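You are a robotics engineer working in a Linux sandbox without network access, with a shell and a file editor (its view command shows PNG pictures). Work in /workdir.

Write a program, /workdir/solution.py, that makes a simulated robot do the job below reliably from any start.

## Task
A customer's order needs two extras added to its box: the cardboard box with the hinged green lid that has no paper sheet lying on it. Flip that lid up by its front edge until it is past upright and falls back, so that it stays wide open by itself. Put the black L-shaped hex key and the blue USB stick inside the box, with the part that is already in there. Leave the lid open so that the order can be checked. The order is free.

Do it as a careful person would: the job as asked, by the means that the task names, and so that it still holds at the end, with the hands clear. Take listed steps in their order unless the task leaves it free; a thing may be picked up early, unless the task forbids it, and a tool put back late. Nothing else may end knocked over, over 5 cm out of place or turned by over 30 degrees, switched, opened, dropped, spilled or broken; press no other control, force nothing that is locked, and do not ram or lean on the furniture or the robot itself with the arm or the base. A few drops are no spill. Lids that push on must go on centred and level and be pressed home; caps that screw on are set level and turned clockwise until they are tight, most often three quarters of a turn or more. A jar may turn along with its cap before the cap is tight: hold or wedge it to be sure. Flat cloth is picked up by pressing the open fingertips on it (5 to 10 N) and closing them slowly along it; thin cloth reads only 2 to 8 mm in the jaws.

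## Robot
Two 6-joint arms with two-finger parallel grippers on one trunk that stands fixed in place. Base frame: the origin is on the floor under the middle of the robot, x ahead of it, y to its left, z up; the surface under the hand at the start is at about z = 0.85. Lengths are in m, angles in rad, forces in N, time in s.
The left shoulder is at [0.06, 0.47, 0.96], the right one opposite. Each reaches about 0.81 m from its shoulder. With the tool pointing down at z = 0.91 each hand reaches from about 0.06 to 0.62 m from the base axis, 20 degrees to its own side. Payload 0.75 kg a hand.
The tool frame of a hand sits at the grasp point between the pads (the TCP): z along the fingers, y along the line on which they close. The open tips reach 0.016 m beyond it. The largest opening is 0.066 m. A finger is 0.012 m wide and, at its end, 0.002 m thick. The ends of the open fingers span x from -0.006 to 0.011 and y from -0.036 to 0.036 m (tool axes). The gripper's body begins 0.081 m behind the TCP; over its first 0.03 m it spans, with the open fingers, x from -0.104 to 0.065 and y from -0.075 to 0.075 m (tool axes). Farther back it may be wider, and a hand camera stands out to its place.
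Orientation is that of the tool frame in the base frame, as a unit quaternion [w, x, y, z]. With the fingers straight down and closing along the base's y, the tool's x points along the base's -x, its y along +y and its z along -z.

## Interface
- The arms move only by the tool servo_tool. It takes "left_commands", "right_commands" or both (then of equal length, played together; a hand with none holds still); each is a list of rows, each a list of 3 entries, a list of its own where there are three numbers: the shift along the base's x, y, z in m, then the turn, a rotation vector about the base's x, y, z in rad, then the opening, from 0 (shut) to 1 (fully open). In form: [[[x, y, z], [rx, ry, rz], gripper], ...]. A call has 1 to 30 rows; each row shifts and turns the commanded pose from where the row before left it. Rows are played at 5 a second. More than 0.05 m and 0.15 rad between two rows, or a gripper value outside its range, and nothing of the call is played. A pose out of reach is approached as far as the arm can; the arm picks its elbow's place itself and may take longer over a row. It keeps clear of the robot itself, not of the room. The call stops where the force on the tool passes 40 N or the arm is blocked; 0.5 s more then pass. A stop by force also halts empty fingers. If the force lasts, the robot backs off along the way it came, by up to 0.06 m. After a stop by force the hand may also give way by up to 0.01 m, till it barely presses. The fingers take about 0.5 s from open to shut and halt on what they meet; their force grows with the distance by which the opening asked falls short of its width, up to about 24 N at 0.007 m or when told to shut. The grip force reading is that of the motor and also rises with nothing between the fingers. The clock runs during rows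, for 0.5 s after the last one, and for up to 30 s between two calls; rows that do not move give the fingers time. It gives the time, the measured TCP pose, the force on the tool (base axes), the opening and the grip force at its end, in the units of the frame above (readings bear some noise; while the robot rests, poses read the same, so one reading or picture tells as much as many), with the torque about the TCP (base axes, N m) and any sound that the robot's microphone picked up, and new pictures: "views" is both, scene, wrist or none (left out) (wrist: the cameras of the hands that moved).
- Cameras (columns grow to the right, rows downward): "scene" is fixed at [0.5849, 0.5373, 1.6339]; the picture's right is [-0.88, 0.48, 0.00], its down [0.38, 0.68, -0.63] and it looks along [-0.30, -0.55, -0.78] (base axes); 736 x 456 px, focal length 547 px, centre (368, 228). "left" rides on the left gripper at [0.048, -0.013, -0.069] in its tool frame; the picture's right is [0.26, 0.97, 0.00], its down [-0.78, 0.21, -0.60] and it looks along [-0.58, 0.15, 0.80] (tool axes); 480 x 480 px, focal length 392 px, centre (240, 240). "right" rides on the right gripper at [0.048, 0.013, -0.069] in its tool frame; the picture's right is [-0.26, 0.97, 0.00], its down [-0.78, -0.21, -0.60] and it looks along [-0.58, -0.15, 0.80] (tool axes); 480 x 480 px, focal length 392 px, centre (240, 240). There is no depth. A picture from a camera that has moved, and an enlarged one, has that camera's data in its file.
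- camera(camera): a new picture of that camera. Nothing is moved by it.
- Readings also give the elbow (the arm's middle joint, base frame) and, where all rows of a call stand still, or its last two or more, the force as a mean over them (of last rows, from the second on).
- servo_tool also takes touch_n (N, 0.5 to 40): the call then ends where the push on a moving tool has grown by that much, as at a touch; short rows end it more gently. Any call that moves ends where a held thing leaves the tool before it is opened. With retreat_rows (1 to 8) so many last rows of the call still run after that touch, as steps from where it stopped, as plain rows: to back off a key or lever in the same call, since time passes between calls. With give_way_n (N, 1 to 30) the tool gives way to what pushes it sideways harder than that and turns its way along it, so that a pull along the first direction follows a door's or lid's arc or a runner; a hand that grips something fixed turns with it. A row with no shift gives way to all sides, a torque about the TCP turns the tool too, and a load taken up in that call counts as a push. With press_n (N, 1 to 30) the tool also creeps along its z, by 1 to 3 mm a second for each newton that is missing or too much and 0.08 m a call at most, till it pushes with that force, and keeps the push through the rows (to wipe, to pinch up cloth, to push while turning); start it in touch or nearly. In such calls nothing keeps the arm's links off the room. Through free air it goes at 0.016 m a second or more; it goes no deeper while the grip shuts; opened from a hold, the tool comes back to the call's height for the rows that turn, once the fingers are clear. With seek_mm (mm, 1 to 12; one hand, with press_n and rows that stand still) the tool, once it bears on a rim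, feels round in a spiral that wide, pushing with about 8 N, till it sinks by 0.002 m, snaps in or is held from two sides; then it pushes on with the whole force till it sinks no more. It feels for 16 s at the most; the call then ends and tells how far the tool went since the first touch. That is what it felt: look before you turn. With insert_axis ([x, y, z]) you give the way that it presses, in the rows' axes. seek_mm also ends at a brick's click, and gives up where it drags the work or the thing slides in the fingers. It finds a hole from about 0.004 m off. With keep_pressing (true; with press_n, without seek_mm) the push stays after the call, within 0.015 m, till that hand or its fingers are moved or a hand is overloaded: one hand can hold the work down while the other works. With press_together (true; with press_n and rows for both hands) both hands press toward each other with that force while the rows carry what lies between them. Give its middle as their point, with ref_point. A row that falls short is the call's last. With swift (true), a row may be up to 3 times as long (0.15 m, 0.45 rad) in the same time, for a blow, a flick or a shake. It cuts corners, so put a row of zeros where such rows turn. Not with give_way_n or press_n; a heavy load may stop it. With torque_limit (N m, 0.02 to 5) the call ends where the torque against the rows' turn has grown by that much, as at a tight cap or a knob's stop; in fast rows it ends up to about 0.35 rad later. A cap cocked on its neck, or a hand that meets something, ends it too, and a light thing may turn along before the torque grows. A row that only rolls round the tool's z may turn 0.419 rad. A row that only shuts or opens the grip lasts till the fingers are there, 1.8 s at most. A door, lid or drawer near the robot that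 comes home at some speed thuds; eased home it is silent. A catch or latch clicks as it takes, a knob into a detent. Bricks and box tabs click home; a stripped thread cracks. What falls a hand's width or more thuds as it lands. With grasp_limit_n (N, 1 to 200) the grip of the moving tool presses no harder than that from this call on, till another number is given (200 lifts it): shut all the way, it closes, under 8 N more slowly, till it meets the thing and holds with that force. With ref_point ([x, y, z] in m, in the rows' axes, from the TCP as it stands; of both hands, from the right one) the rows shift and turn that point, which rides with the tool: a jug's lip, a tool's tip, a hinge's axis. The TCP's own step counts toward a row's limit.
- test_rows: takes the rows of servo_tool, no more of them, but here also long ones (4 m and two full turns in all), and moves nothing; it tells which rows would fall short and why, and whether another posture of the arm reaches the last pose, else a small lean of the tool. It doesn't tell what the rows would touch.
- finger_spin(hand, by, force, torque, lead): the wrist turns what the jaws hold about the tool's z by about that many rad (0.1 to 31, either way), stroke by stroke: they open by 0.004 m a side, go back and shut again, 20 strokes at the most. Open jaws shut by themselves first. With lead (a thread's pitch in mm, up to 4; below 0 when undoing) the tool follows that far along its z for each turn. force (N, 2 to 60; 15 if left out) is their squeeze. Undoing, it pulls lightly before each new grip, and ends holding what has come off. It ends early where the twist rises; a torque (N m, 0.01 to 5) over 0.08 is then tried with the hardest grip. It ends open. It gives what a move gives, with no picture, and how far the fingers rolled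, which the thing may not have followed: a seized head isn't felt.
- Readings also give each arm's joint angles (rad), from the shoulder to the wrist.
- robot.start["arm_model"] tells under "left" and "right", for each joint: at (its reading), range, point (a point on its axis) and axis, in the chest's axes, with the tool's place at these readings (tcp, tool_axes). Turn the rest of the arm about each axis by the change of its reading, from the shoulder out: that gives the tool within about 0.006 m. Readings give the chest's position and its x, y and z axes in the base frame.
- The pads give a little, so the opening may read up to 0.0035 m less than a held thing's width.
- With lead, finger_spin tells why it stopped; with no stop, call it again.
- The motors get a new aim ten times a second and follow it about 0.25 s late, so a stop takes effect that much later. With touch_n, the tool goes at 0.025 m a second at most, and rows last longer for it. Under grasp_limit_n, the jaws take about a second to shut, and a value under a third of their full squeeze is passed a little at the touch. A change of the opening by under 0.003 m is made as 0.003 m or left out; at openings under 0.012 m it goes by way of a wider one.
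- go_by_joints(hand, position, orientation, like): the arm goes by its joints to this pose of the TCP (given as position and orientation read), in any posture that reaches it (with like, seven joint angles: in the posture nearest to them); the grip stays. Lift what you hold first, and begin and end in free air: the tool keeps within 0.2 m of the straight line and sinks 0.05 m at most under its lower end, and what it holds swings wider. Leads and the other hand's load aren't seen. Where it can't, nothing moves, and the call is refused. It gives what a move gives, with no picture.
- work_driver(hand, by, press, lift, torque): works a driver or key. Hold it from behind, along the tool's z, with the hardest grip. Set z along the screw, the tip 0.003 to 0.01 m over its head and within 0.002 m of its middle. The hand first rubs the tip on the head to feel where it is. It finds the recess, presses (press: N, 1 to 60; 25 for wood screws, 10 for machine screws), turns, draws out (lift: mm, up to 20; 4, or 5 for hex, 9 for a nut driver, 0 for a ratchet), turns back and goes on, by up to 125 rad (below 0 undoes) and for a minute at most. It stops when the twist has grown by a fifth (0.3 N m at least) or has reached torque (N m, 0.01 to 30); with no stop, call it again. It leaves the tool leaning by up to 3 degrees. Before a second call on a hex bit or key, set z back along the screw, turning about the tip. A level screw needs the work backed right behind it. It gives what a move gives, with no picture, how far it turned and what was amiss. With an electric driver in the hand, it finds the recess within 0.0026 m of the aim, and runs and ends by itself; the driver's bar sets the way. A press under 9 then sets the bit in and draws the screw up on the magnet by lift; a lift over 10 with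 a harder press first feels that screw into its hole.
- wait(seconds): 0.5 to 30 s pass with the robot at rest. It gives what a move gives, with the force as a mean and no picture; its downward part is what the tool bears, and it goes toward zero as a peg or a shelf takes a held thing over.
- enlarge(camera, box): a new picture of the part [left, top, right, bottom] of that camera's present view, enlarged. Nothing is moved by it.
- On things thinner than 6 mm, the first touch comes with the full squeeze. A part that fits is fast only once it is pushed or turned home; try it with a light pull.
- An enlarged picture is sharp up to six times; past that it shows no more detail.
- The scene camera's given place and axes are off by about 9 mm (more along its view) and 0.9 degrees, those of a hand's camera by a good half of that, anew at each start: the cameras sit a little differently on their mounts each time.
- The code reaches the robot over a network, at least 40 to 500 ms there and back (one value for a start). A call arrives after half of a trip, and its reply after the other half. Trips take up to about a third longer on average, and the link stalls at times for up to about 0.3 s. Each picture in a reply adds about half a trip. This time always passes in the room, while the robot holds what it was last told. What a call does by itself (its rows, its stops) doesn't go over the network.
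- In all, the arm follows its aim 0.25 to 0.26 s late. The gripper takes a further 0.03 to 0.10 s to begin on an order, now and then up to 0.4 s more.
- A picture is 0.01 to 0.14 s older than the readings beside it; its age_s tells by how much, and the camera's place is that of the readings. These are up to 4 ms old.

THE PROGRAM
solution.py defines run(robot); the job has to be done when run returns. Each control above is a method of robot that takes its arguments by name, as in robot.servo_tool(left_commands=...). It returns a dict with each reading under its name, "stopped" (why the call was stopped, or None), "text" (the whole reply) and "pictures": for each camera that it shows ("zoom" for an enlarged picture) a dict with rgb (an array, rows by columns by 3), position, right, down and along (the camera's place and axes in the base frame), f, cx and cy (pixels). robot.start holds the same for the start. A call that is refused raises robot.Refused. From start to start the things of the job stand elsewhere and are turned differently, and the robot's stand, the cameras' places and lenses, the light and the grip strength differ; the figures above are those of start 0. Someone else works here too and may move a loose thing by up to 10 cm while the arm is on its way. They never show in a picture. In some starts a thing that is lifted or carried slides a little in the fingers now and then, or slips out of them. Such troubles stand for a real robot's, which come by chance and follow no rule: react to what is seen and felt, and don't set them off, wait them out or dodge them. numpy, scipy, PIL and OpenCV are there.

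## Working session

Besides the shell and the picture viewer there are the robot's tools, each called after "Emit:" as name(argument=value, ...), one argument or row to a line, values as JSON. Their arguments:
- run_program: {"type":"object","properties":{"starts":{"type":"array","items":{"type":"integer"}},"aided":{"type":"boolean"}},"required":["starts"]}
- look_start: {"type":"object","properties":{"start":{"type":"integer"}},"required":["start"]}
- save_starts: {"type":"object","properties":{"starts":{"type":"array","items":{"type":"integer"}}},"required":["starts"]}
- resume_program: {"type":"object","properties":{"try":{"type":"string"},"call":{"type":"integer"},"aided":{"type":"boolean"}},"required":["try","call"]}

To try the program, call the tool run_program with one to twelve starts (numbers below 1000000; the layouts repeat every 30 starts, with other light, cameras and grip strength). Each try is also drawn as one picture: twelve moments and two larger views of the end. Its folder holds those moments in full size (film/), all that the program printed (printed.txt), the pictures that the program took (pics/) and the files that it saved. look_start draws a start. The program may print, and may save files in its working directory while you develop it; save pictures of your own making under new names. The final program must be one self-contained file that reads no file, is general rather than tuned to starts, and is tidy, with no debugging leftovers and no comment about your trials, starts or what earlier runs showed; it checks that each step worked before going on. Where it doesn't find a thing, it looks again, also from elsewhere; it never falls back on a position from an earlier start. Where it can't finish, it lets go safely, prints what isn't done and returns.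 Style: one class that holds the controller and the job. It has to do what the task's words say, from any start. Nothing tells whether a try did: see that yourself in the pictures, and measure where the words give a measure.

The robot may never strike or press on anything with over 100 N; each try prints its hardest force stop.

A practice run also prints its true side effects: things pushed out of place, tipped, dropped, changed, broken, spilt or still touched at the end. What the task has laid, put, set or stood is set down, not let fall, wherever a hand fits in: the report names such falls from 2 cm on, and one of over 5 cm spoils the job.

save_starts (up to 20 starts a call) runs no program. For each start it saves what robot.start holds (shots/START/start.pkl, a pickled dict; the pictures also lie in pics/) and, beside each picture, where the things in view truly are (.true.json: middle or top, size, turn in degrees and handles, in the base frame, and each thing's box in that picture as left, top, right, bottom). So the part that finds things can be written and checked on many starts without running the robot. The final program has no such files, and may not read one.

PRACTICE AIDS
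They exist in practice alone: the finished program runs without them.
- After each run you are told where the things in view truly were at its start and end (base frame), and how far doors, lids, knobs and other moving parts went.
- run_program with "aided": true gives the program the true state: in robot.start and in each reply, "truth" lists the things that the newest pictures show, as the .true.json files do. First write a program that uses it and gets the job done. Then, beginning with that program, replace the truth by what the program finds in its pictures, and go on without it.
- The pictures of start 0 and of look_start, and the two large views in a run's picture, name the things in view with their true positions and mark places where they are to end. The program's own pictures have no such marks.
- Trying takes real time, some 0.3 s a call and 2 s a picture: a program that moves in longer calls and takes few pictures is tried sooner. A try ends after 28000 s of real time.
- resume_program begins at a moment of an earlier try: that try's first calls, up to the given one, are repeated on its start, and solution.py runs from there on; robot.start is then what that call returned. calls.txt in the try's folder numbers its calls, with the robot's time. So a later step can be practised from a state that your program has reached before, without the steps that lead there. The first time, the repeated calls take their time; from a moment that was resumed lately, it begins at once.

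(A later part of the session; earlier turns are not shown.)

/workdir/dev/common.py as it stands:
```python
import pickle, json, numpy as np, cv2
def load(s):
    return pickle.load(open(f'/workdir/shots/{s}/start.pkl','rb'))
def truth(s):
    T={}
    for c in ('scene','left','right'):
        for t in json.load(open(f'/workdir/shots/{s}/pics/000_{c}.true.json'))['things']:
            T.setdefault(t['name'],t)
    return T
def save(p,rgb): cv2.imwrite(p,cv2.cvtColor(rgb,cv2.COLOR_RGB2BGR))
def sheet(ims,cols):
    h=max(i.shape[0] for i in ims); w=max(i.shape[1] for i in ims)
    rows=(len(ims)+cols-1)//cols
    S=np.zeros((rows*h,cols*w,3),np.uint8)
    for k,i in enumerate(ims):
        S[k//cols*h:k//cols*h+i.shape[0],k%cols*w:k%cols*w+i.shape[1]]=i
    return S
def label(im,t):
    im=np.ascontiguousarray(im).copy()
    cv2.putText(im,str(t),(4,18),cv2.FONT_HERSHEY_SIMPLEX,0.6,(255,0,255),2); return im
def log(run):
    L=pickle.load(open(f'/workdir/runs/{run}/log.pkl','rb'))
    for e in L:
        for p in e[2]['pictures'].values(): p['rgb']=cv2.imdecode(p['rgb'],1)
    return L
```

View /workdir/v/a.png

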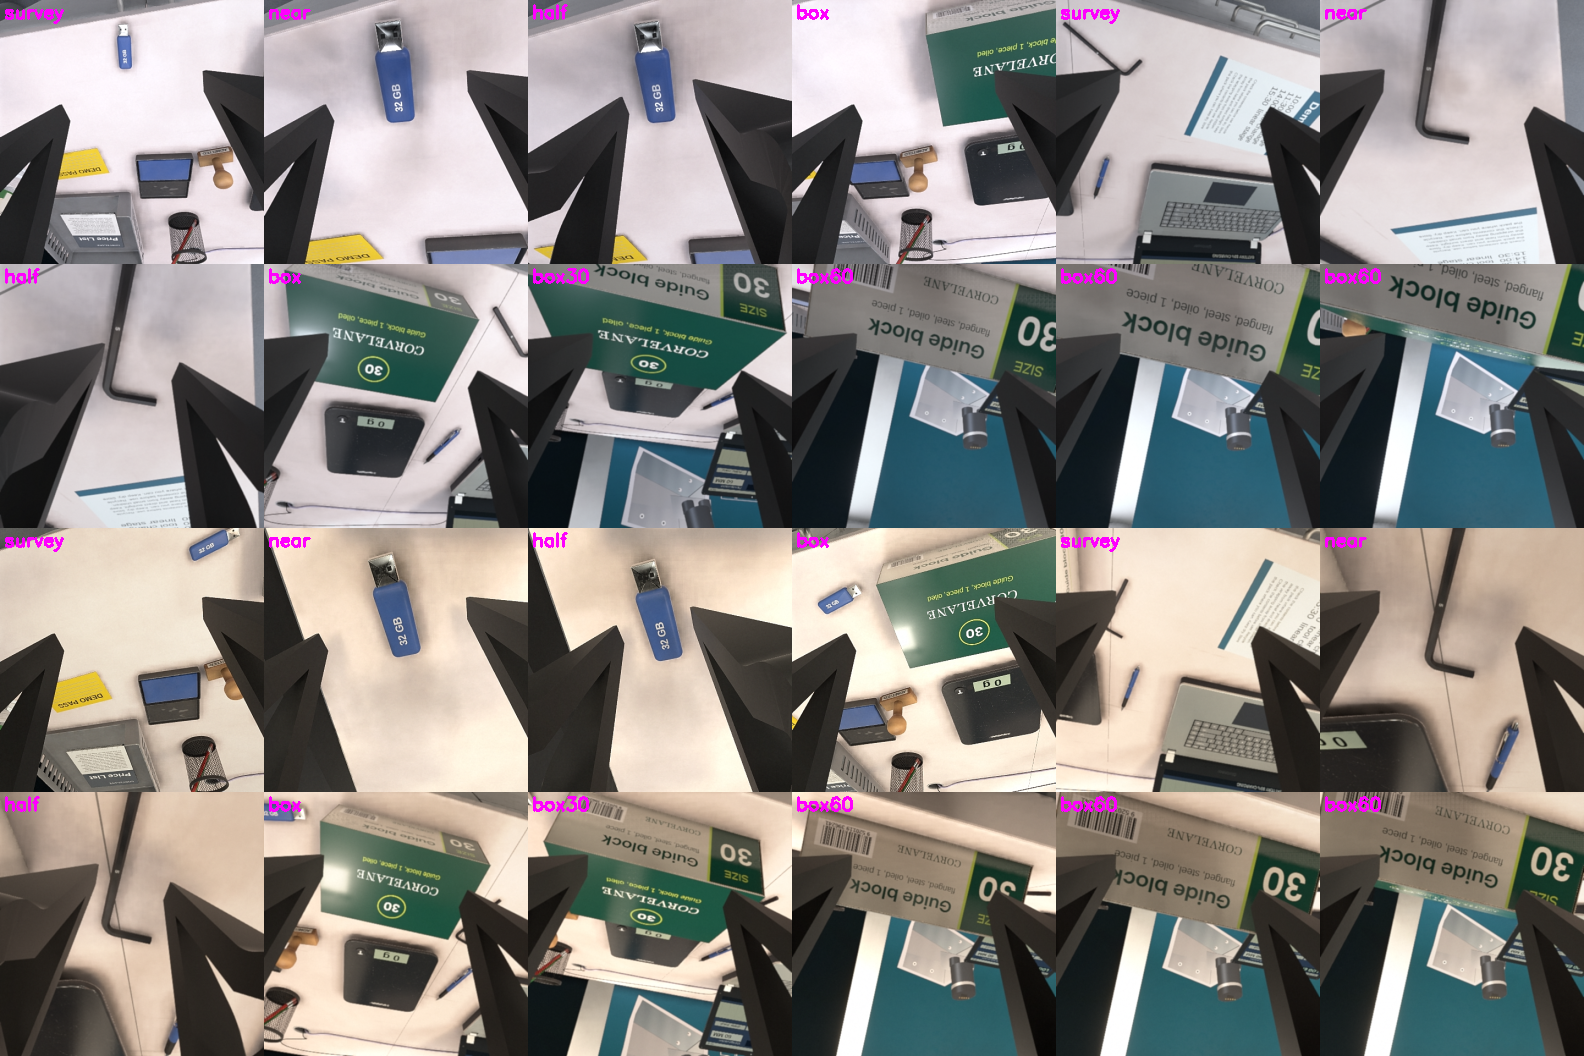

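```bash
cd /workdir/dev; cat > a.py <<'E'
from common import *; from kin import *
def rect(im,src,w,h,k=5,m=30):
    H=cv2.getPerspectiveTransform(np.float32(src),np.float32([[m,m],[m+w*k,m],[m+w*k,m+h*k],[m,m+h*k]]))
    o=cv2.warpPerspective(im,H,(int(w*k+2*m),int(h*k+2*m)),flags=cv2.INTER_CUBIC)
    for x in range(0,int(w)+1,10): cv2.line(o,(m+x*k,0),(m+x*k,12 if x%50 else 25),(255,0,0),1)
    for y in range(0,int(h)+1,10): cv2.line(o,(0,m+y*k),(12 if y%50 else 25,m+y*k),(255,0,0),1)
    return o
im=cv2.cvtColor(cv2.imread('../runs/004_start20/pics/004_zoom.png'),cv2.COLOR_BGR2RGB)
a=rect(im,[(78.5,253.5),(429.5,31.5),(603,191),(245.5,441)],168,111)
L=log('011_start20'); p=[r for n,_,r,t in L if t=='box30'][0]['pictures']['left']['rgb']
b=cv2.resize(p[:240],None,fx=2,fy=2,interpolation=cv2.INTER_CUBIC)
save('/workdir/v/a.png',sheet([a,b],1))
E
python3 a.py
```

```text
(no output)
```

View /workdir/v/a.png

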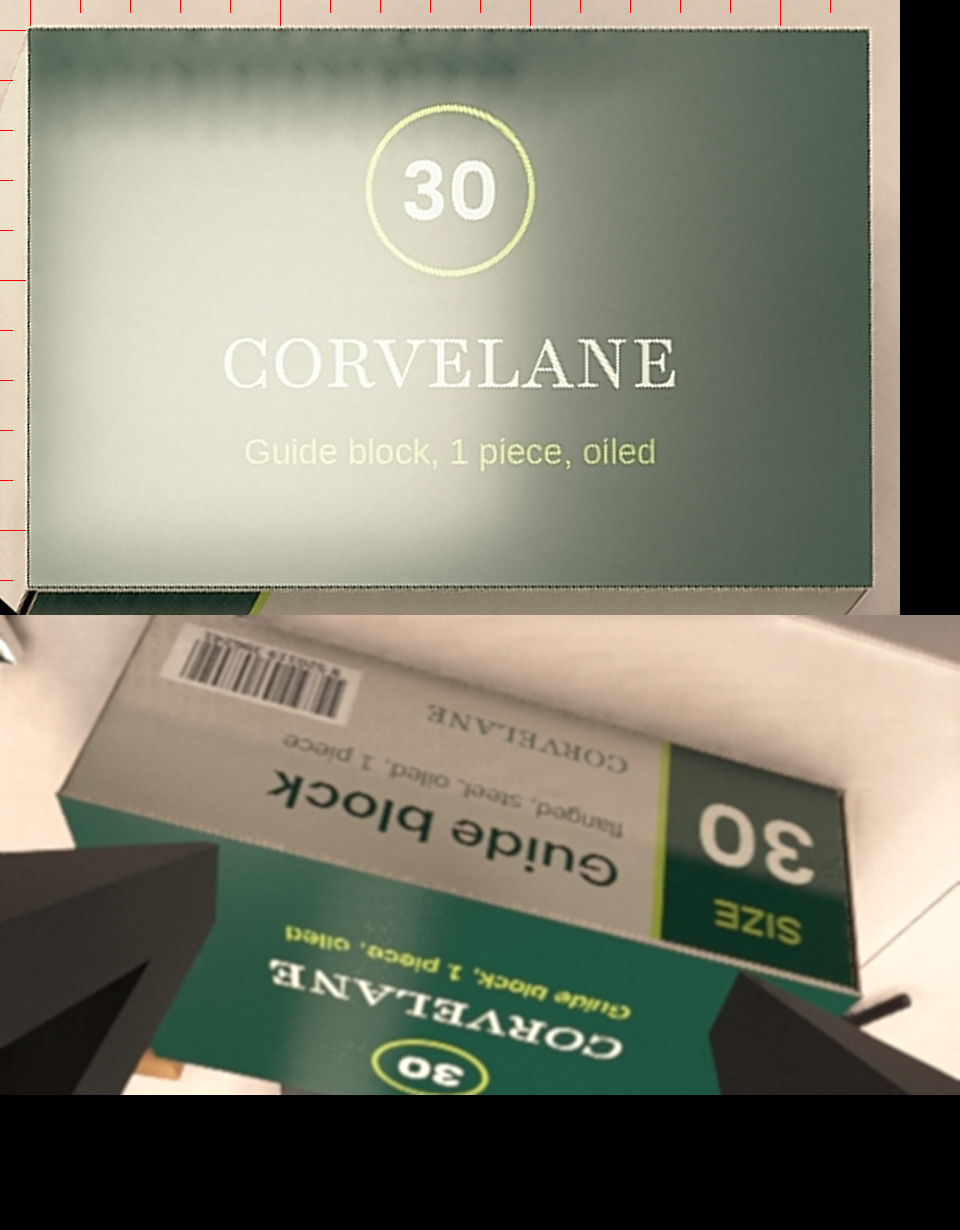

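```bash
cd /workdir; ls; ls dev runs; cat dev/ctl.py; cat dev/common.py; cat dev/rec.py
```

```text
dev
pics
runs
shots
solution.py
start0
v
dev:
a.py
common.py
ctl.py
fing.py
head.py
kin.py
rec.py
sh.py

runs:
002_start1
004_start20
005_start20
006_start20
007_start20
008_start20
009_start20
010_start1
010_start2
011_start20
011_start5
011_start7
import numpy as np, cv2
from scipy.spatial.transform import Rotation
HANDS=('left','right')
DOWN=np.diag([-1.,1,-1]); UP=np.array([0,0,1.])
PLAY=np.array([3,14,10,5,5,4])*1e-3
def turn(v): return Rotation.from_rotvec(v).as_matrix()
def vector(R): return Rotation.from_matrix(R).as_rotvec()
def facing(yaw=0.,pitch=0.): return turn([0,0,yaw])@turn([0,-pitch,0])@DOWN
class Ctl:
    def __init__(self,robot):
        self.robot=robot; self.state=dict(robot.start); self.arms={}; self.aim={}; self.side={}; self.grip={}
        chest=np.array(self.state['chest position']); A=np.array(self.state['chest axes']).T
        for h in HANDS:
            m=robot.start['arm_model'][h]; live=np.linalg.norm(m['axis'],axis=1)>.5
            axes=np.array(m['axis'])[live]@A.T
            self.arms[h]=dict(live=live,at=np.array(m['at'])[live],range=np.array(m['range'])[live],points=np.array(m['point'])[live]@A.T+chest,axes=axes/np.linalg.norm(axes,axis=1)[:,None],tcp=A@m['tcp']+chest,R=Rotation.from_matrix(A@np.array(m['tool_axes']).T).as_matrix())
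            self.aim[h]=self.joints(h); self.side[h]=np.zeros(6); self.grip[h]=1.
    def joints(self,h): return np.array(self.state[h+'_joint angles'])[self.arms[h]['live']]
    def pose(self,h):
        w,x,y,z=self.state[h+'_orientation']
        return np.array(self.state[h+'_position']),Rotation.from_quat([x,y,z,w]).as_matrix()
    def forward(self,h,q):
        a=self.arms[h]; R=np.eye(3); t=np.zeros(3); P=[]; Z=[]
        for p,z,Q in zip(a['points'],a['axes'],turn(a['axes']*(q-a['at'])[:,None])):
            P.append(R@p+t); Z.append(R@z); t=t+R@(p-Q@p); R=R@Q
        p=R@a['tcp']+t
        return p,R@a['R'],np.vstack([np.cross(Z,p-np.array(P)).T,np.transpose(Z)])
    def inverse(self,h,p,R,q):
        q=np.array(q)
        for _ in range(40):
            p0,R0,J=self.forward(h,q); e=np.r_[p-p0,vector(R@R0.T)]
            if np.abs(e).max()<1e-5: return q
            dq=np.linalg.solve(J.T@J+1e-5*np.eye(6),J.T@e); q+=dq/max(1,np.abs(dq).max()/.3)
        return None
    def follow(self,h,poses,grip=None,hold=0,**opt):
        if grip is not None: self.grip[h]=grip
        q=self.inverse(h,*self.pose(h),self.joints(h)); aim=self.aim[h].copy(); side=self.side[h].copy(); rows=[]
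        p0,R0,_=self.forward(h,aim)
        for p,R in poses:
            qn=self.inverse(h,p,R,q)
            if qn is None: print('no ik',p); break
            dq=qn-q; s=np.where(np.abs(dq)>.0015,np.sign(dq),side)
            aim=aim+dq+PLAY*(s-side); side=s; q=qn
            p1,R1,_=self.forward(h,aim)
            rows.append([(p1-p0).tolist(),vector(R1@R0.T).tolist(),self.grip[h]]); p0,R0=p1,R1
        rows+=[[[0,0,0],[0,0,0],self.grip[h]]]*hold
        self.aim[h],self.side[h]=aim,side
        while rows:
            r=self.robot.servo_tool(**{h+'_commands':rows[:30]},**opt); rows=rows[30:]
            self.state.update(r)
            if r['stopped']: print('stopped',r['stopped']); break
        return r
    def go(self,h,p,R,grip=None,step=.025,tol=None,hold=0,**opt):
        for k in range(4):
            p0,R0=self.pose(h); d=p-p0; w=vector(R@R0.T)
            if k and (tol is None or np.linalg.norm(d)<tol): break
            n=int(max(1,np.ceil(np.linalg.norm(d)/step),np.ceil(np.linalg.norm(w)/.1)))
            r=self.follow(h,[(p0+d*t,turn(w*t)@R0) for t in np.arange(1,n+1)/n],grip,hold,**opt)
            p0,R0=self.pose(h)
            print(h,k,np.round(p,3),'err',np.round((p0-p)*1e3,1),np.round(np.degrees(vector(R0@R.T)),1))
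        return r
import pickle, json, numpy as np, cv2
def load(s):
    return pickle.load(open(f'/workdir/shots/{s}/start.pkl','rb'))
def truth(s):
    T={}
    for c in ('scene','left','right'):
        for t in json.load(open(f'/workdir/shots/{s}/pics/000_{c}.true.json'))['things']:
            T.setdefault(t['name'],t)
    return T
def save(p,rgb): cv2.imwrite(p,cv2.cvtColor(rgb,cv2.COLOR_RGB2BGR))
def sheet(ims,cols):
    h=max(i.shape[0] for i in ims); w=max(i.shape[1] for i in ims)
    rows=(len(ims)+cols-1)//cols
    S=np.zeros((rows*h,cols*w,3),np.uint8)
    for k,i in enumerate(ims):
        S[k//cols*h:k//cols*h+i.shape[0],k%cols*w:k%cols*w+i.shape[1]]=i
    return S
def label(im,t):
    im=np.ascontiguousarray(im).copy()
    cv2.putText(im,str(t),(4,18),cv2.FONT_HERSHEY_SIMPLEX,0.6,(255,0,255),2); return im
def log(run):
    L=pickle.load(open(f'/workdir/runs/{run}/log.pkl','rb'))
    for e in L:
        for p in e[2]['pictures'].values(): p['rgb']=cv2.imdecode(p['rgb'],1)
    return L


class Recorder:
    """Development only: keeps every reply."""
    def __init__(s, robot):
        s._r = robot; s.start = robot.start; s.Refused = robot.Refused; s.log = []; s.truth = {}; s.tag = ''
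        s.keep('start', {}, robot.start)
    def keep(s, name, args, r):
        import cv2
        for t in r.get('truth') or []: s.truth[t['name']] = t
        d = {k: v for k, v in r.items() if k not in ('pictures', 'truth')}
        d['truth'] = {k: v for k, v in s.truth.items() if 'box' in k or 'block' in k or k in ('hex key', 'usb stick')}
        d['pictures'] = {c: dict(p, rgb=cv2.imencode('.png', p['rgb'])[1]) for c, p in (r.get('pictures') or {}).items()}
        s.log.append((name, args, d, s.tag))
    def __getattr__(s, name):
        def call(**k):
            r = getattr(s._r, name)(**k); s.keep(name, k, r); return r
        return call
    def save(s):
        import pickle
        pickle.dump(s.log, open('log.pkl', 'wb'))
```

```bash
cd /workdir; cat dev/fing.py; cat solution.py | tail -120; cat dev/sh.py
```

```text
from common import *; from kin import *
from scipy.optimize import least_squares
from scipy.ndimage import map_coordinates
np.set_printoptions(precision=4,suppress=True,linewidth=200)
def mount(h):
    s=1 if h=='left' else -1
    r=np.array([0.2556*s,0.9668,0]); a=np.array([-0.577,0.1527*s,0.8024]); r/=np.linalg.norm(r); a-=r*(a@r); a/=np.linalg.norm(a)
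    return np.array([0.0477,-0.0126*s,-0.0696]),np.array([r,np.cross(a,r),a]).T
def pr(P,p,R):
    d=(P-p)@R; return 240+392.3*d[...,:2]/d[...,2:]
def segs(m,gap):
    xa,xb,z,cx,dx,dy,t,y0=m; S=[]
    for s in(-1,1):
        y=gap/2+y0
        A=np.array([xa,s*y,z]);B=np.array([xb,s*y,z]);C=B+[cx,0,-0.035];A2=A+[0,s*t,0];D=A2+[dx,s*dy,-0.025]
        S+=[(A,B),(B,C),(D,A2)] if s<0 else [(B,A),(C,B),(A2,D)]
    return S
if __name__=='__main__':
    p,R=mount('left')
    obs={0:[(124.7,125.3),(121.3,163.3)],1:[(121.3,163.3),(0,398.7)],2:[(0,132),(120,123.5)],3:[(385.3,192),(368,222.7)],4:[(368,222.7),(424,480)],5:[(390,193),(480,241.3)]}
    def res(m,x,obs,p,R,gap):
        S=segs(m,gap); p=p+x[:3]; R=R@rot(x[3:]); out=[]
        for k,U in obs.items():
            if len(U)==0: continue
            a,b=pr(np.array(S[k]),p,R); n=np.array([a[1]-b[1],b[0]-a[0]]); n/=np.linalg.norm(n)
            out.append((np.array(U)-a)@n)
        return np.concatenate(out)
    m=np.array([0.008,-0.004,0.016,-0.012,0.008,0.01,0.002,0.0])
    m=least_squares(lambda v:np.r_[res(v,np.zeros(6),obs,p,R,0.066),(v-m)*[1,1,1,1,1,1,1000,1e4]],m).x; print(m)
    data=[]
    for s in range(40):
        d=load(s)
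        for h in('left','right'):
            g=cv2.GaussianBlur(np.log(d['pictures'][h]['rgb'].astype(np.float32).max(2)+60),(0,0),1.0)
            lin=cv2.GaussianBlur(d['pictures'][h]['rgb'].astype(np.float32).max(2),(0,0),1.0)
            p,R=mount(h); x=np.zeros(6); gap=d[h+'_finger_gap']
            for reach in(45,25,12,5,3):
                obs={}
                for k,(A,B) in enumerate(segs(m,gap)):
                    a,b=pr(np.array([A,B]),p+x[:3],R@rot(x[3:])); n=np.array([a[1]-b[1],b[0]-a[0]]); n/=np.linalg.norm(n)
                    U=[]
                    for t in np.linspace(0.12,0.88,12):
                        o=np.arange(-reach,reach+.01,.25); P=a+(b-a)*t+o[:,None]*n
                        if P.min()<2 or P.max()>477: continue
                        v=map_coordinates(lin,[P[:,1]-.5,P[:,0]-.5],order=1); gr=-(np.roll(v,-3)-np.roll(v,3)); gr[:3]=0;gr[-3:]=0
                        i=gr.argmax()
                        if gr[i]>12: U.append(P[i])
                    obs[k]=U
                x=least_squares(lambda v:np.r_[res(m,v,obs,p,R,gap),v/np.array([.003]*3+[.005]*3)*0.5],x,loss='cauchy',f_scale=reach/5,x_scale=0.001).x
            r=res(m,x,obs,p,R,gap); 
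            if len(r)>45 and np.median(abs(r))<1.5: data.append([obs,p,R,gap,x,s,h])
    print(len(data))
    from scipy.sparse import lil_matrix
    def allres(v):
        out=[]
        for i,(obs,p,R,gap,_,s,h) in enumerate(data):
            x=v[8+6*i:14+6*i]; out+=[res(v[:8],x,obs,p,R,gap),x/np.array([.003]*3+[.005]*3)*0.3]
        return np.concatenate(out+[[v[7]*1e5]])
    v0=np.r_[m,np.concatenate([d[4] for d in data])]
    sp=lil_matrix((len(allres(v0)),len(v0))); sp[:,:8]=1; k=0
    for i,d in enumerate(data):
        n=sum(len(u) for u in d[0].values())+6; sp[k:k+n,8+6*i:14+6*i]=1; k+=n
    sol=least_squares(allres,v0,jac_sparsity=sp,loss='soft_l1',f_scale=0.5,x_scale=0.001,max_nfev=60)
    print(sol.x[:8], np.median(abs(sol.fun))); X=sol.x[8:].reshape(-1,6); print(X.mean(0),X.std(0),abs(X).max(0))
    m=sol.x[:8]
    for d,x in list(zip(data,X))[:24]:
        r=res(m,x,*d[:4])
        x3=least_squares(lambda v:res(m,np.r_[v,0,0,0],*d[:4]),x[:3],loss='cauchy',x_scale=0.001).x; r3=res(m,np.r_[x3,0,0,0],*d[:4])
        print(d[5],d[6],[len(u) for u in d[0].values()],np.round(x*1e3,1),round(np.median(abs(r)),2),round(np.percentile(abs(r),90),2),'|',np.round(x3*1e3,1),round(np.median(abs(r3)),2))
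    ims=[]
    for d,x in list(zip(data,X))[:6]:
        im=load(d[5])['pictures'][d[6]]['rgb'].copy()
        for A,B in segs(m,d[3]):
            a,b=pr(np.array([A,B]),d[1]+x[:3],d[2]@rot(x[3:])); cv2.line(im,tuple(np.int32(a-.5)),tuple(np.int32(b-.5)),(255,0,0),1)
        for U in d[0].values():
            for u in U: cv2.circle(im,tuple(np.int32(u)),1,(0,255,0),-1)
        ims.append(im)
    save('/workdir/v/a.png',sheet(ims,3))
import numpy as np, cv2
from scipy.spatial.transform import Rotation
HANDS=('left','right')
DOWN=np.diag([-1.,1,-1]); UP=np.array([0,0,1.])
PLAY=np.array([3,14,10,5,5,4])*1e-3
def turn(v): return Rotation.from_rotvec(v).as_matrix()
def vector(R): return Rotation.from_matrix(R).as_rotvec()
def facing(yaw=0.,pitch=0.): return turn([0,0,yaw])@turn([0,-pitch,0])@DOWN
class Ctl:
    def __init__(self,robot):
        self.robot=robot; self.state=dict(robot.start); self.arms={}; self.aim={}; self.side={}; self.grip={}
        chest=np.array(self.state['chest position']); A=np.array(self.state['chest axes']).T
        for h in HANDS:
            m=robot.start['arm_model'][h]; live=np.linalg.norm(m['axis'],axis=1)>.5
            axes=np.array(m['axis'])[live]@A.T
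            self.arms[h]=dict(live=live,at=np.array(m['at'])[live],range=np.array(m['range'])[live],points=np.array(m['point'])[live]@A.T+chest,axes=axes/np.linalg.norm(axes,axis=1)[:,None],tcp=A@m['tcp']+chest,R=Rotation.from_matrix(A@np.array(m['tool_axes']).T).as_matrix())
            self.aim[h]=self.joints(h); self.side[h]=np.zeros(6); self.grip[h]=1.
    def joints(self,h): return np.array(self.state[h+'_joint angles'])[self.arms[h]['live']]
    def pose(self,h):
        w,x,y,z=self.state[h+'_orientation']
        return np.array(self.state[h+'_position']),Rotation.from_quat([x,y,z,w]).as_matrix()
    def forward(self,h,q):
        a=self.arms[h]; R=np.eye(3); t=np.zeros(3); P=[]; Z=[]
        for p,z,Q in zip(a['points'],a['axes'],turn(a['axes']*(q-a['at'])[:,None])):
            P.append(R@p+t); Z.append(R@z); t=t+R@(p-Q@p); R=R@Q
        p=R@a['tcp']+t
        return p,R@a['R'],np.vstack([np.cross(Z,p-np.array(P)).T,np.transpose(Z)])
    def inverse(self,h,p,R,q):
        q=np.array(q)
        for _ in range(40):
            p0,R0,J=self.forward(h,q); e=np.r_[p-p0,vector(R@R0.T)]
            if np.abs(e).max()<1e-5: return q
            dq=np.linalg.solve(J.T@J+1e-5*np.eye(6),J.T@e); q+=dq/max(1,np.abs(dq).max()/.3)
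        return None
    def follow(self,h,poses,grip=None,hold=0,**opt):
        if grip is not None: self.grip[h]=grip
        q=self.inverse(h,*self.pose(h),self.joints(h)); aim=self.aim[h].copy(); side=self.side[h].copy(); rows=[]
        p0,R0,_=self.forward(h,aim)
        for p,R in poses:
            qn=self.inverse(h,p,R,q)
            if qn is None: print('no ik',p); break
            dq=qn-q; s=np.where(np.abs(dq)>.0015,np.sign(dq),side)
            aim=aim+dq+PLAY*(s-side); side=s; q=qn
            p1,R1,_=self.forward(h,aim)
            rows.append([(p1-p0).tolist(),vector(R1@R0.T).tolist(),self.grip[h]]); p0,R0=p1,R1
        rows+=[[[0,0,0],[0,0,0],self.grip[h]]]*hold
        self.aim[h],self.side[h]=aim,side
        while rows:
            r=self.robot.servo_tool(**{h+'_commands':rows[:30]},**opt); rows=rows[30:]
            self.state.update(r)
            if r['stopped']: print('stopped',r['stopped']); break
        return r
    def go(self,h,p,R,grip=None,step=.025,tol=None,hold=0,**opt):
        for k in range(4):
            p0,R0=self.pose(h); d=p-p0; w=vector(R@R0.T)
            if k and (tol is None or np.linalg.norm(d)<tol): break
            n=int(max(1,np.ceil(np.linalg.norm(d)/step),np.ceil(np.linalg.norm(w)/.1)))
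            r=self.follow(h,[(p0+d*t,turn(w*t)@R0) for t in np.arange(1,n+1)/n],grip,hold,**opt)
            p0,R0=self.pose(h)
            print(h,k,np.round(p,3),'err',np.round((p0-p)*1e3,1),np.round(np.degrees(vector(R0@R.T)),1))
        return r


class Recorder:
    """Development only: keeps every reply."""
    def __init__(s, robot):
        s._r = robot; s.start = robot.start; s.Refused = robot.Refused; s.log = []; s.truth = {}; s.tag = ''
        s.keep('start', {}, robot.start)
    def keep(s, name, args, r):
        import cv2
        for t in r.get('truth') or []: s.truth[t['name']] = t
        d = {k: v for k, v in r.items() if k not in ('pictures', 'truth')}
        d['truth'] = {k: v for k, v in s.truth.items() if 'box' in k or 'block' in k or k in ('hex key', 'usb stick')}
        d['pictures'] = {c: dict(p, rgb=cv2.imencode('.png', p['rgb'])[1]) for c, p in (r.get('pictures') or {}).items()}
        s.log.append((name, args, d, s.tag))
    def __getattr__(s, name):
        def call(**k):
            r = getattr(s._r, name)(**k); s.keep(name, k, r); return r
        return call
    def save(s):
        import pickle
        pickle.dump(s.log, open('log.pkl', 'wb'))
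def run(robot):
    rb=Recorder(robot); c=Ctl(rb); T=rb.truth; A=np.array; rad=np.radians
    def shot(h,tag):
        rb.tag=tag; r=rb.camera(camera=h); rb.log[-1][2].update({k:v for k,v in c.state.items() if k.startswith(h)}); rb.tag=''
    try:
        b=A(T['large stock box']['centre']); b[2]=0.85
        park={'left':A([.25,.4,1.1]),'right':A([.25,-.4,1.1])}
        c.go('right',park['right'],DOWN); c.go('left',park['left'],DOWN); shot('scene','parked')
        for h,n,s in(('right','usb stick',-1),('left','hex key',1)):
            shot(h,'park')
            c.go(h,A([.26,b[1]+s*.25,1.08]),DOWN); shot(h,'survey')
            o=A(T[n]['centre']); yaw=(rad(T[n]['yaw'])+np.pi/2)%np.pi-np.pi/2; R=facing(yaw)
            if c.inverse(h,o+[0,0,.09],R,c.joints(h)) is not None:
                c.go(h,o+[0,0,.14],R); c.go(h,o+[0,0,.08],R,tol=.002); shot(h,'above')
                c.go(h,o+[0,0,.04],R,tol=.002); shot(h,'near')
                c.go(h,o+[0,0,.04],R,grip=.5,hold=3); shot(h,'half')
                c.go(h,o+[0,0,.04],R,grip=.0,hold=3); shot(h,'shut')
                c.go(h,o+[0,0,.17],R,grip=1.)
            c.go(h,b+[-.07,s*(0.0 if s>0 else .04),.19],facing(0,rad(5))); shot(h,'box')
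            if h=='left':
                c.go(h,b+[-.09,0,.13],facing(0,rad(30))); shot(h,'box30')
                c.go(h,b+[-.115,0,.10],facing(0,rad(60)));
                c.go(h,b+[-.115,0,.06],facing(0,rad(60)),tol=.002); shot(h,'box60')
                c.go(h,b+[-.09,0,.06],facing(0,rad(60)),tol=.002); shot(h,'box60')
                c.go(h,b+[-.09,0,.075],facing(0,rad(60)),tol=.002); shot(h,'box60')
            else: c.go(h,park[h],DOWN)
    finally: rb.save()
import sys,cv2,os
from common import *
out,cols,scale=sys.argv[1],int(sys.argv[2]),float(sys.argv[3])
ims=[]
for f in sys.argv[4:]:
    im=cv2.cvtColor(cv2.imread(f),cv2.COLOR_BGR2RGB)
    if scale!=1: im=cv2.resize(im,None,fx=scale,fy=scale,interpolation=cv2.INTER_AREA if scale<1 else cv2.INTER_CUBIC)
    p=f.split('/'); tag=os.path.basename(f)[:-4]
    for q in p:
        if '_start' in q: tag=q.split('_start')[1]+':'+tag
    ims.append(label(im,tag))
save('/workdir/v/'+out+'.png',sheet(ims,cols))
```

```bash
cd /workdir/dev; cat > a.py <<'E'
from common import *
for run in ('011_start5','011_start7'):
    L=log(run); ims=[]
    for n,a,r,t in L:
        if t and t!='parked':
            for c,p in r['pictures'].items(): ims.append(label(cv2.resize(p['rgb'],None,fx=.66,fy=.66,interpolation=cv2.INTER_AREA),c[0]+':'+t))
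    save(f'/workdir/v/{run}.png',sheet(ims,6))
print(L[-1][2]['truth'])
E
python a.py
```

```text
{'large stock box lid': {'name': 'large stock box lid', 'centre': [0.356, 0.0, 0.91], 'handles': [[0.307, 0.0, 0.911]], 'moves': 'turns', 'axis': [0.0, 1.0, 0.0], 'pivot': [0.415, 0.0, 0.912], 'now': -0.0, 'shut_open': [0.0, 165.0]}, 'hex key': {'name': 'hex key', 'centre': [0.43, 0.222, 0.852], 'size': [0.095, 0.036, 0.005], 'yaw': -46.0, 'tilt': 0, 'foot_top_z': [0.85, 0.855], 'handles': [[0.413, 0.218, 0.852]]}, 'usb stick': {'name': 'usb stick', 'centre': [0.41, -0.341, 0.854], 'size': [0.058, 0.018, 0.009], 'yaw': 135.0, 'tilt': 0, 'foot_top_z': [0.85, 0.859]}, 'large stock box': {'name': 'large stock box', 'centre': [0.36, 0.0, 0.88], 'size': [0.168, 0.111, 0.061], 'yaw': -90.0, 'tilt': 0, 'foot_top_z': [0.85, 0.911]}}
```

View /workdir/v/011_start5.png

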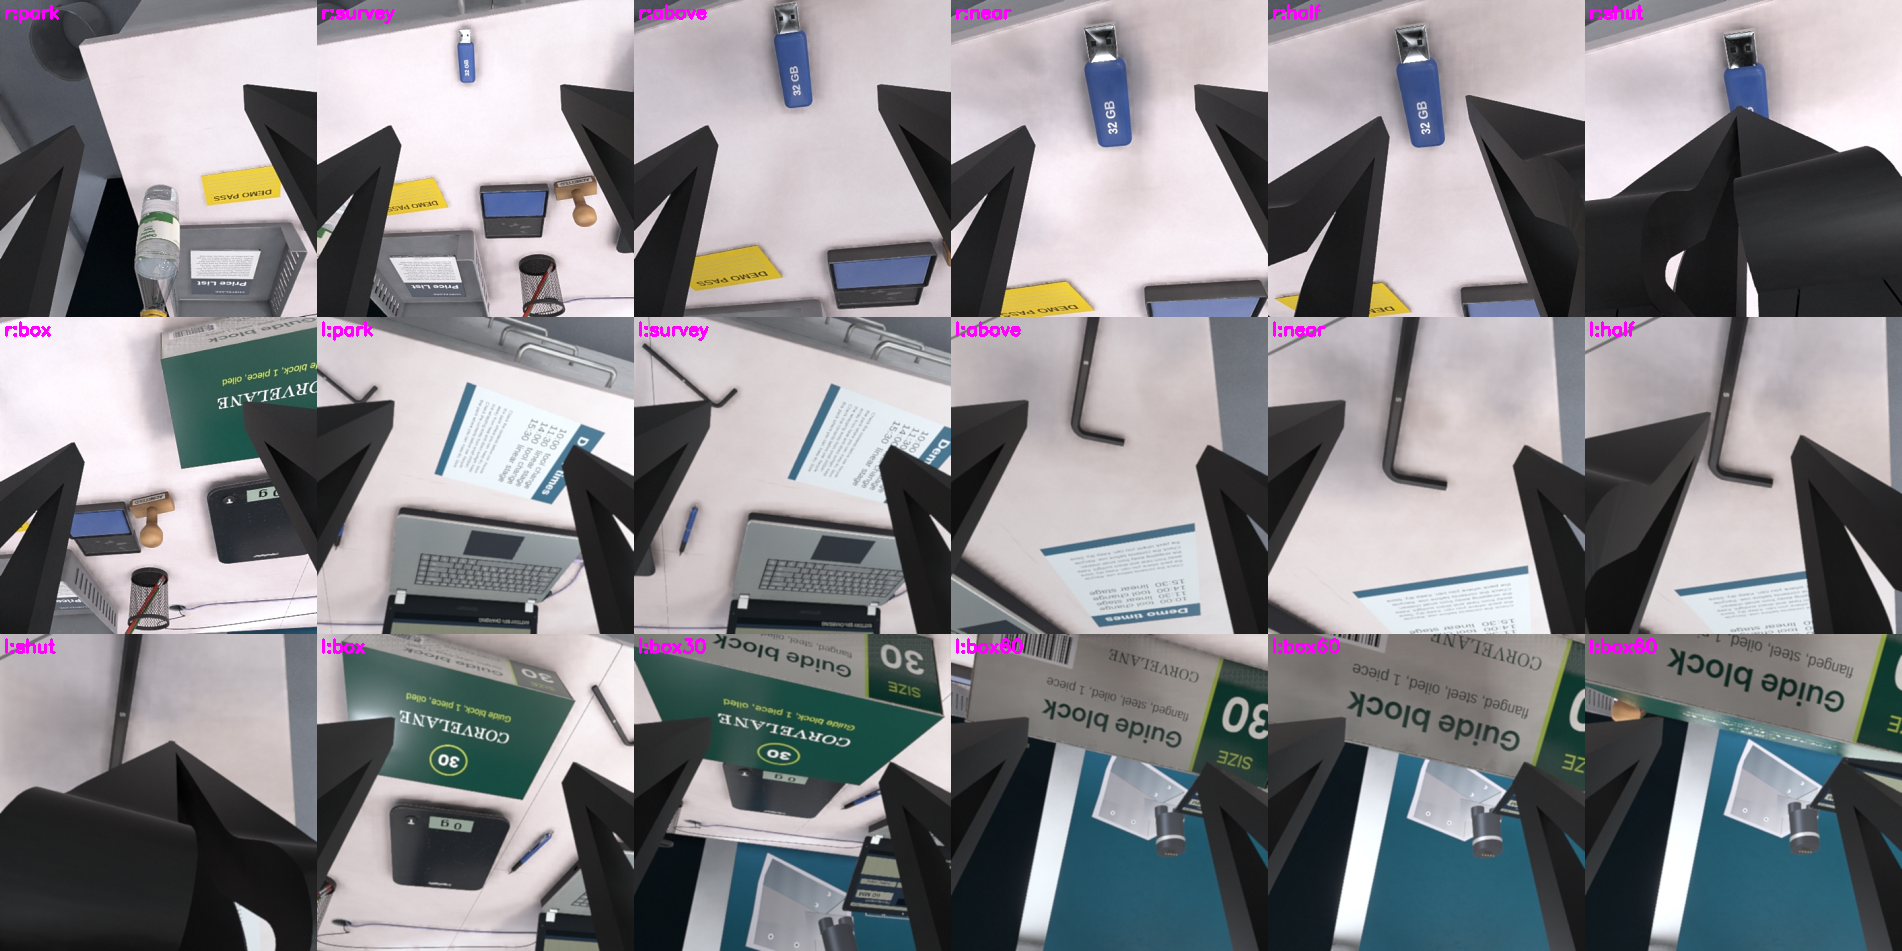

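View /workdir/start0/pics/000_scene.png

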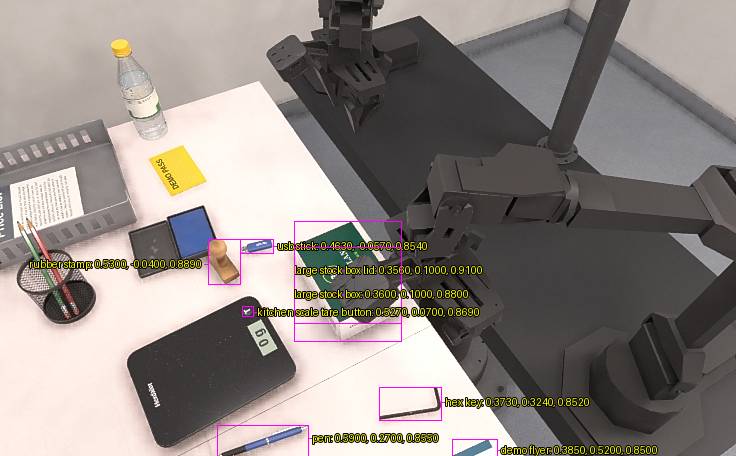

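```bash
cd /workdir/dev; ls ../runs/009_start20/pics ../runs/008_start20/pics | tr '\n' ' ' | cut -c1-1500; cat > a.py <<'E'
from common import *
def top(p,z,x0,x1,y0,y1,res):
    X,Y=np.meshgrid(np.arange(x1,x0,-res),np.arange(y1,y0,-res),indexing='ij')
    d=np.stack([X,Y,0*X+z],-1)-p['position']
    w=d@np.array(p['along']); u=p['cx']+p['f']*(d@np.array(p['right']))/w-.5; v=p['cy']+p['f']*(d@np.array(p['down']))/w-.5
    return cv2.remap(p['rgb'],u.astype('f'),v.astype('f'),cv2.INTER_LINEAR)
ims=[]
for s in range(40):
    ims.append(label(top(load(s)['pictures']['scene'],.855,.2,.6,-.45,.5,.0025),s))
save('/workdir/v/a.png',sheet(ims,5))
E
python a.py; python sh.py b 3 1 ../runs/009_start20/pics/12[1-4]*.png ../runs/008_start20/pics/09[89]*.png
```

```text
../runs/008_start20/pics: 077_scene.json 077_scene.png 084_scene.json 084_scene.png 090_scene.json 090_scene.png 096_scene.json 096_scene.png 098_left.json 098_left.png 098_scene.json 098_scene.png 099_left.json 099_left.png 099_scene.json 099_scene.png  ../runs/009_start20/pics: 118_scene.json 118_scene.png 121_left.json 121_left.png 121_scene.json 121_scene.png 122_left.json 122_left.png 122_scene.json 122_scene.png 123_scene.json 123_scene.png 124_zoom.json 124_zoom.png 
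```

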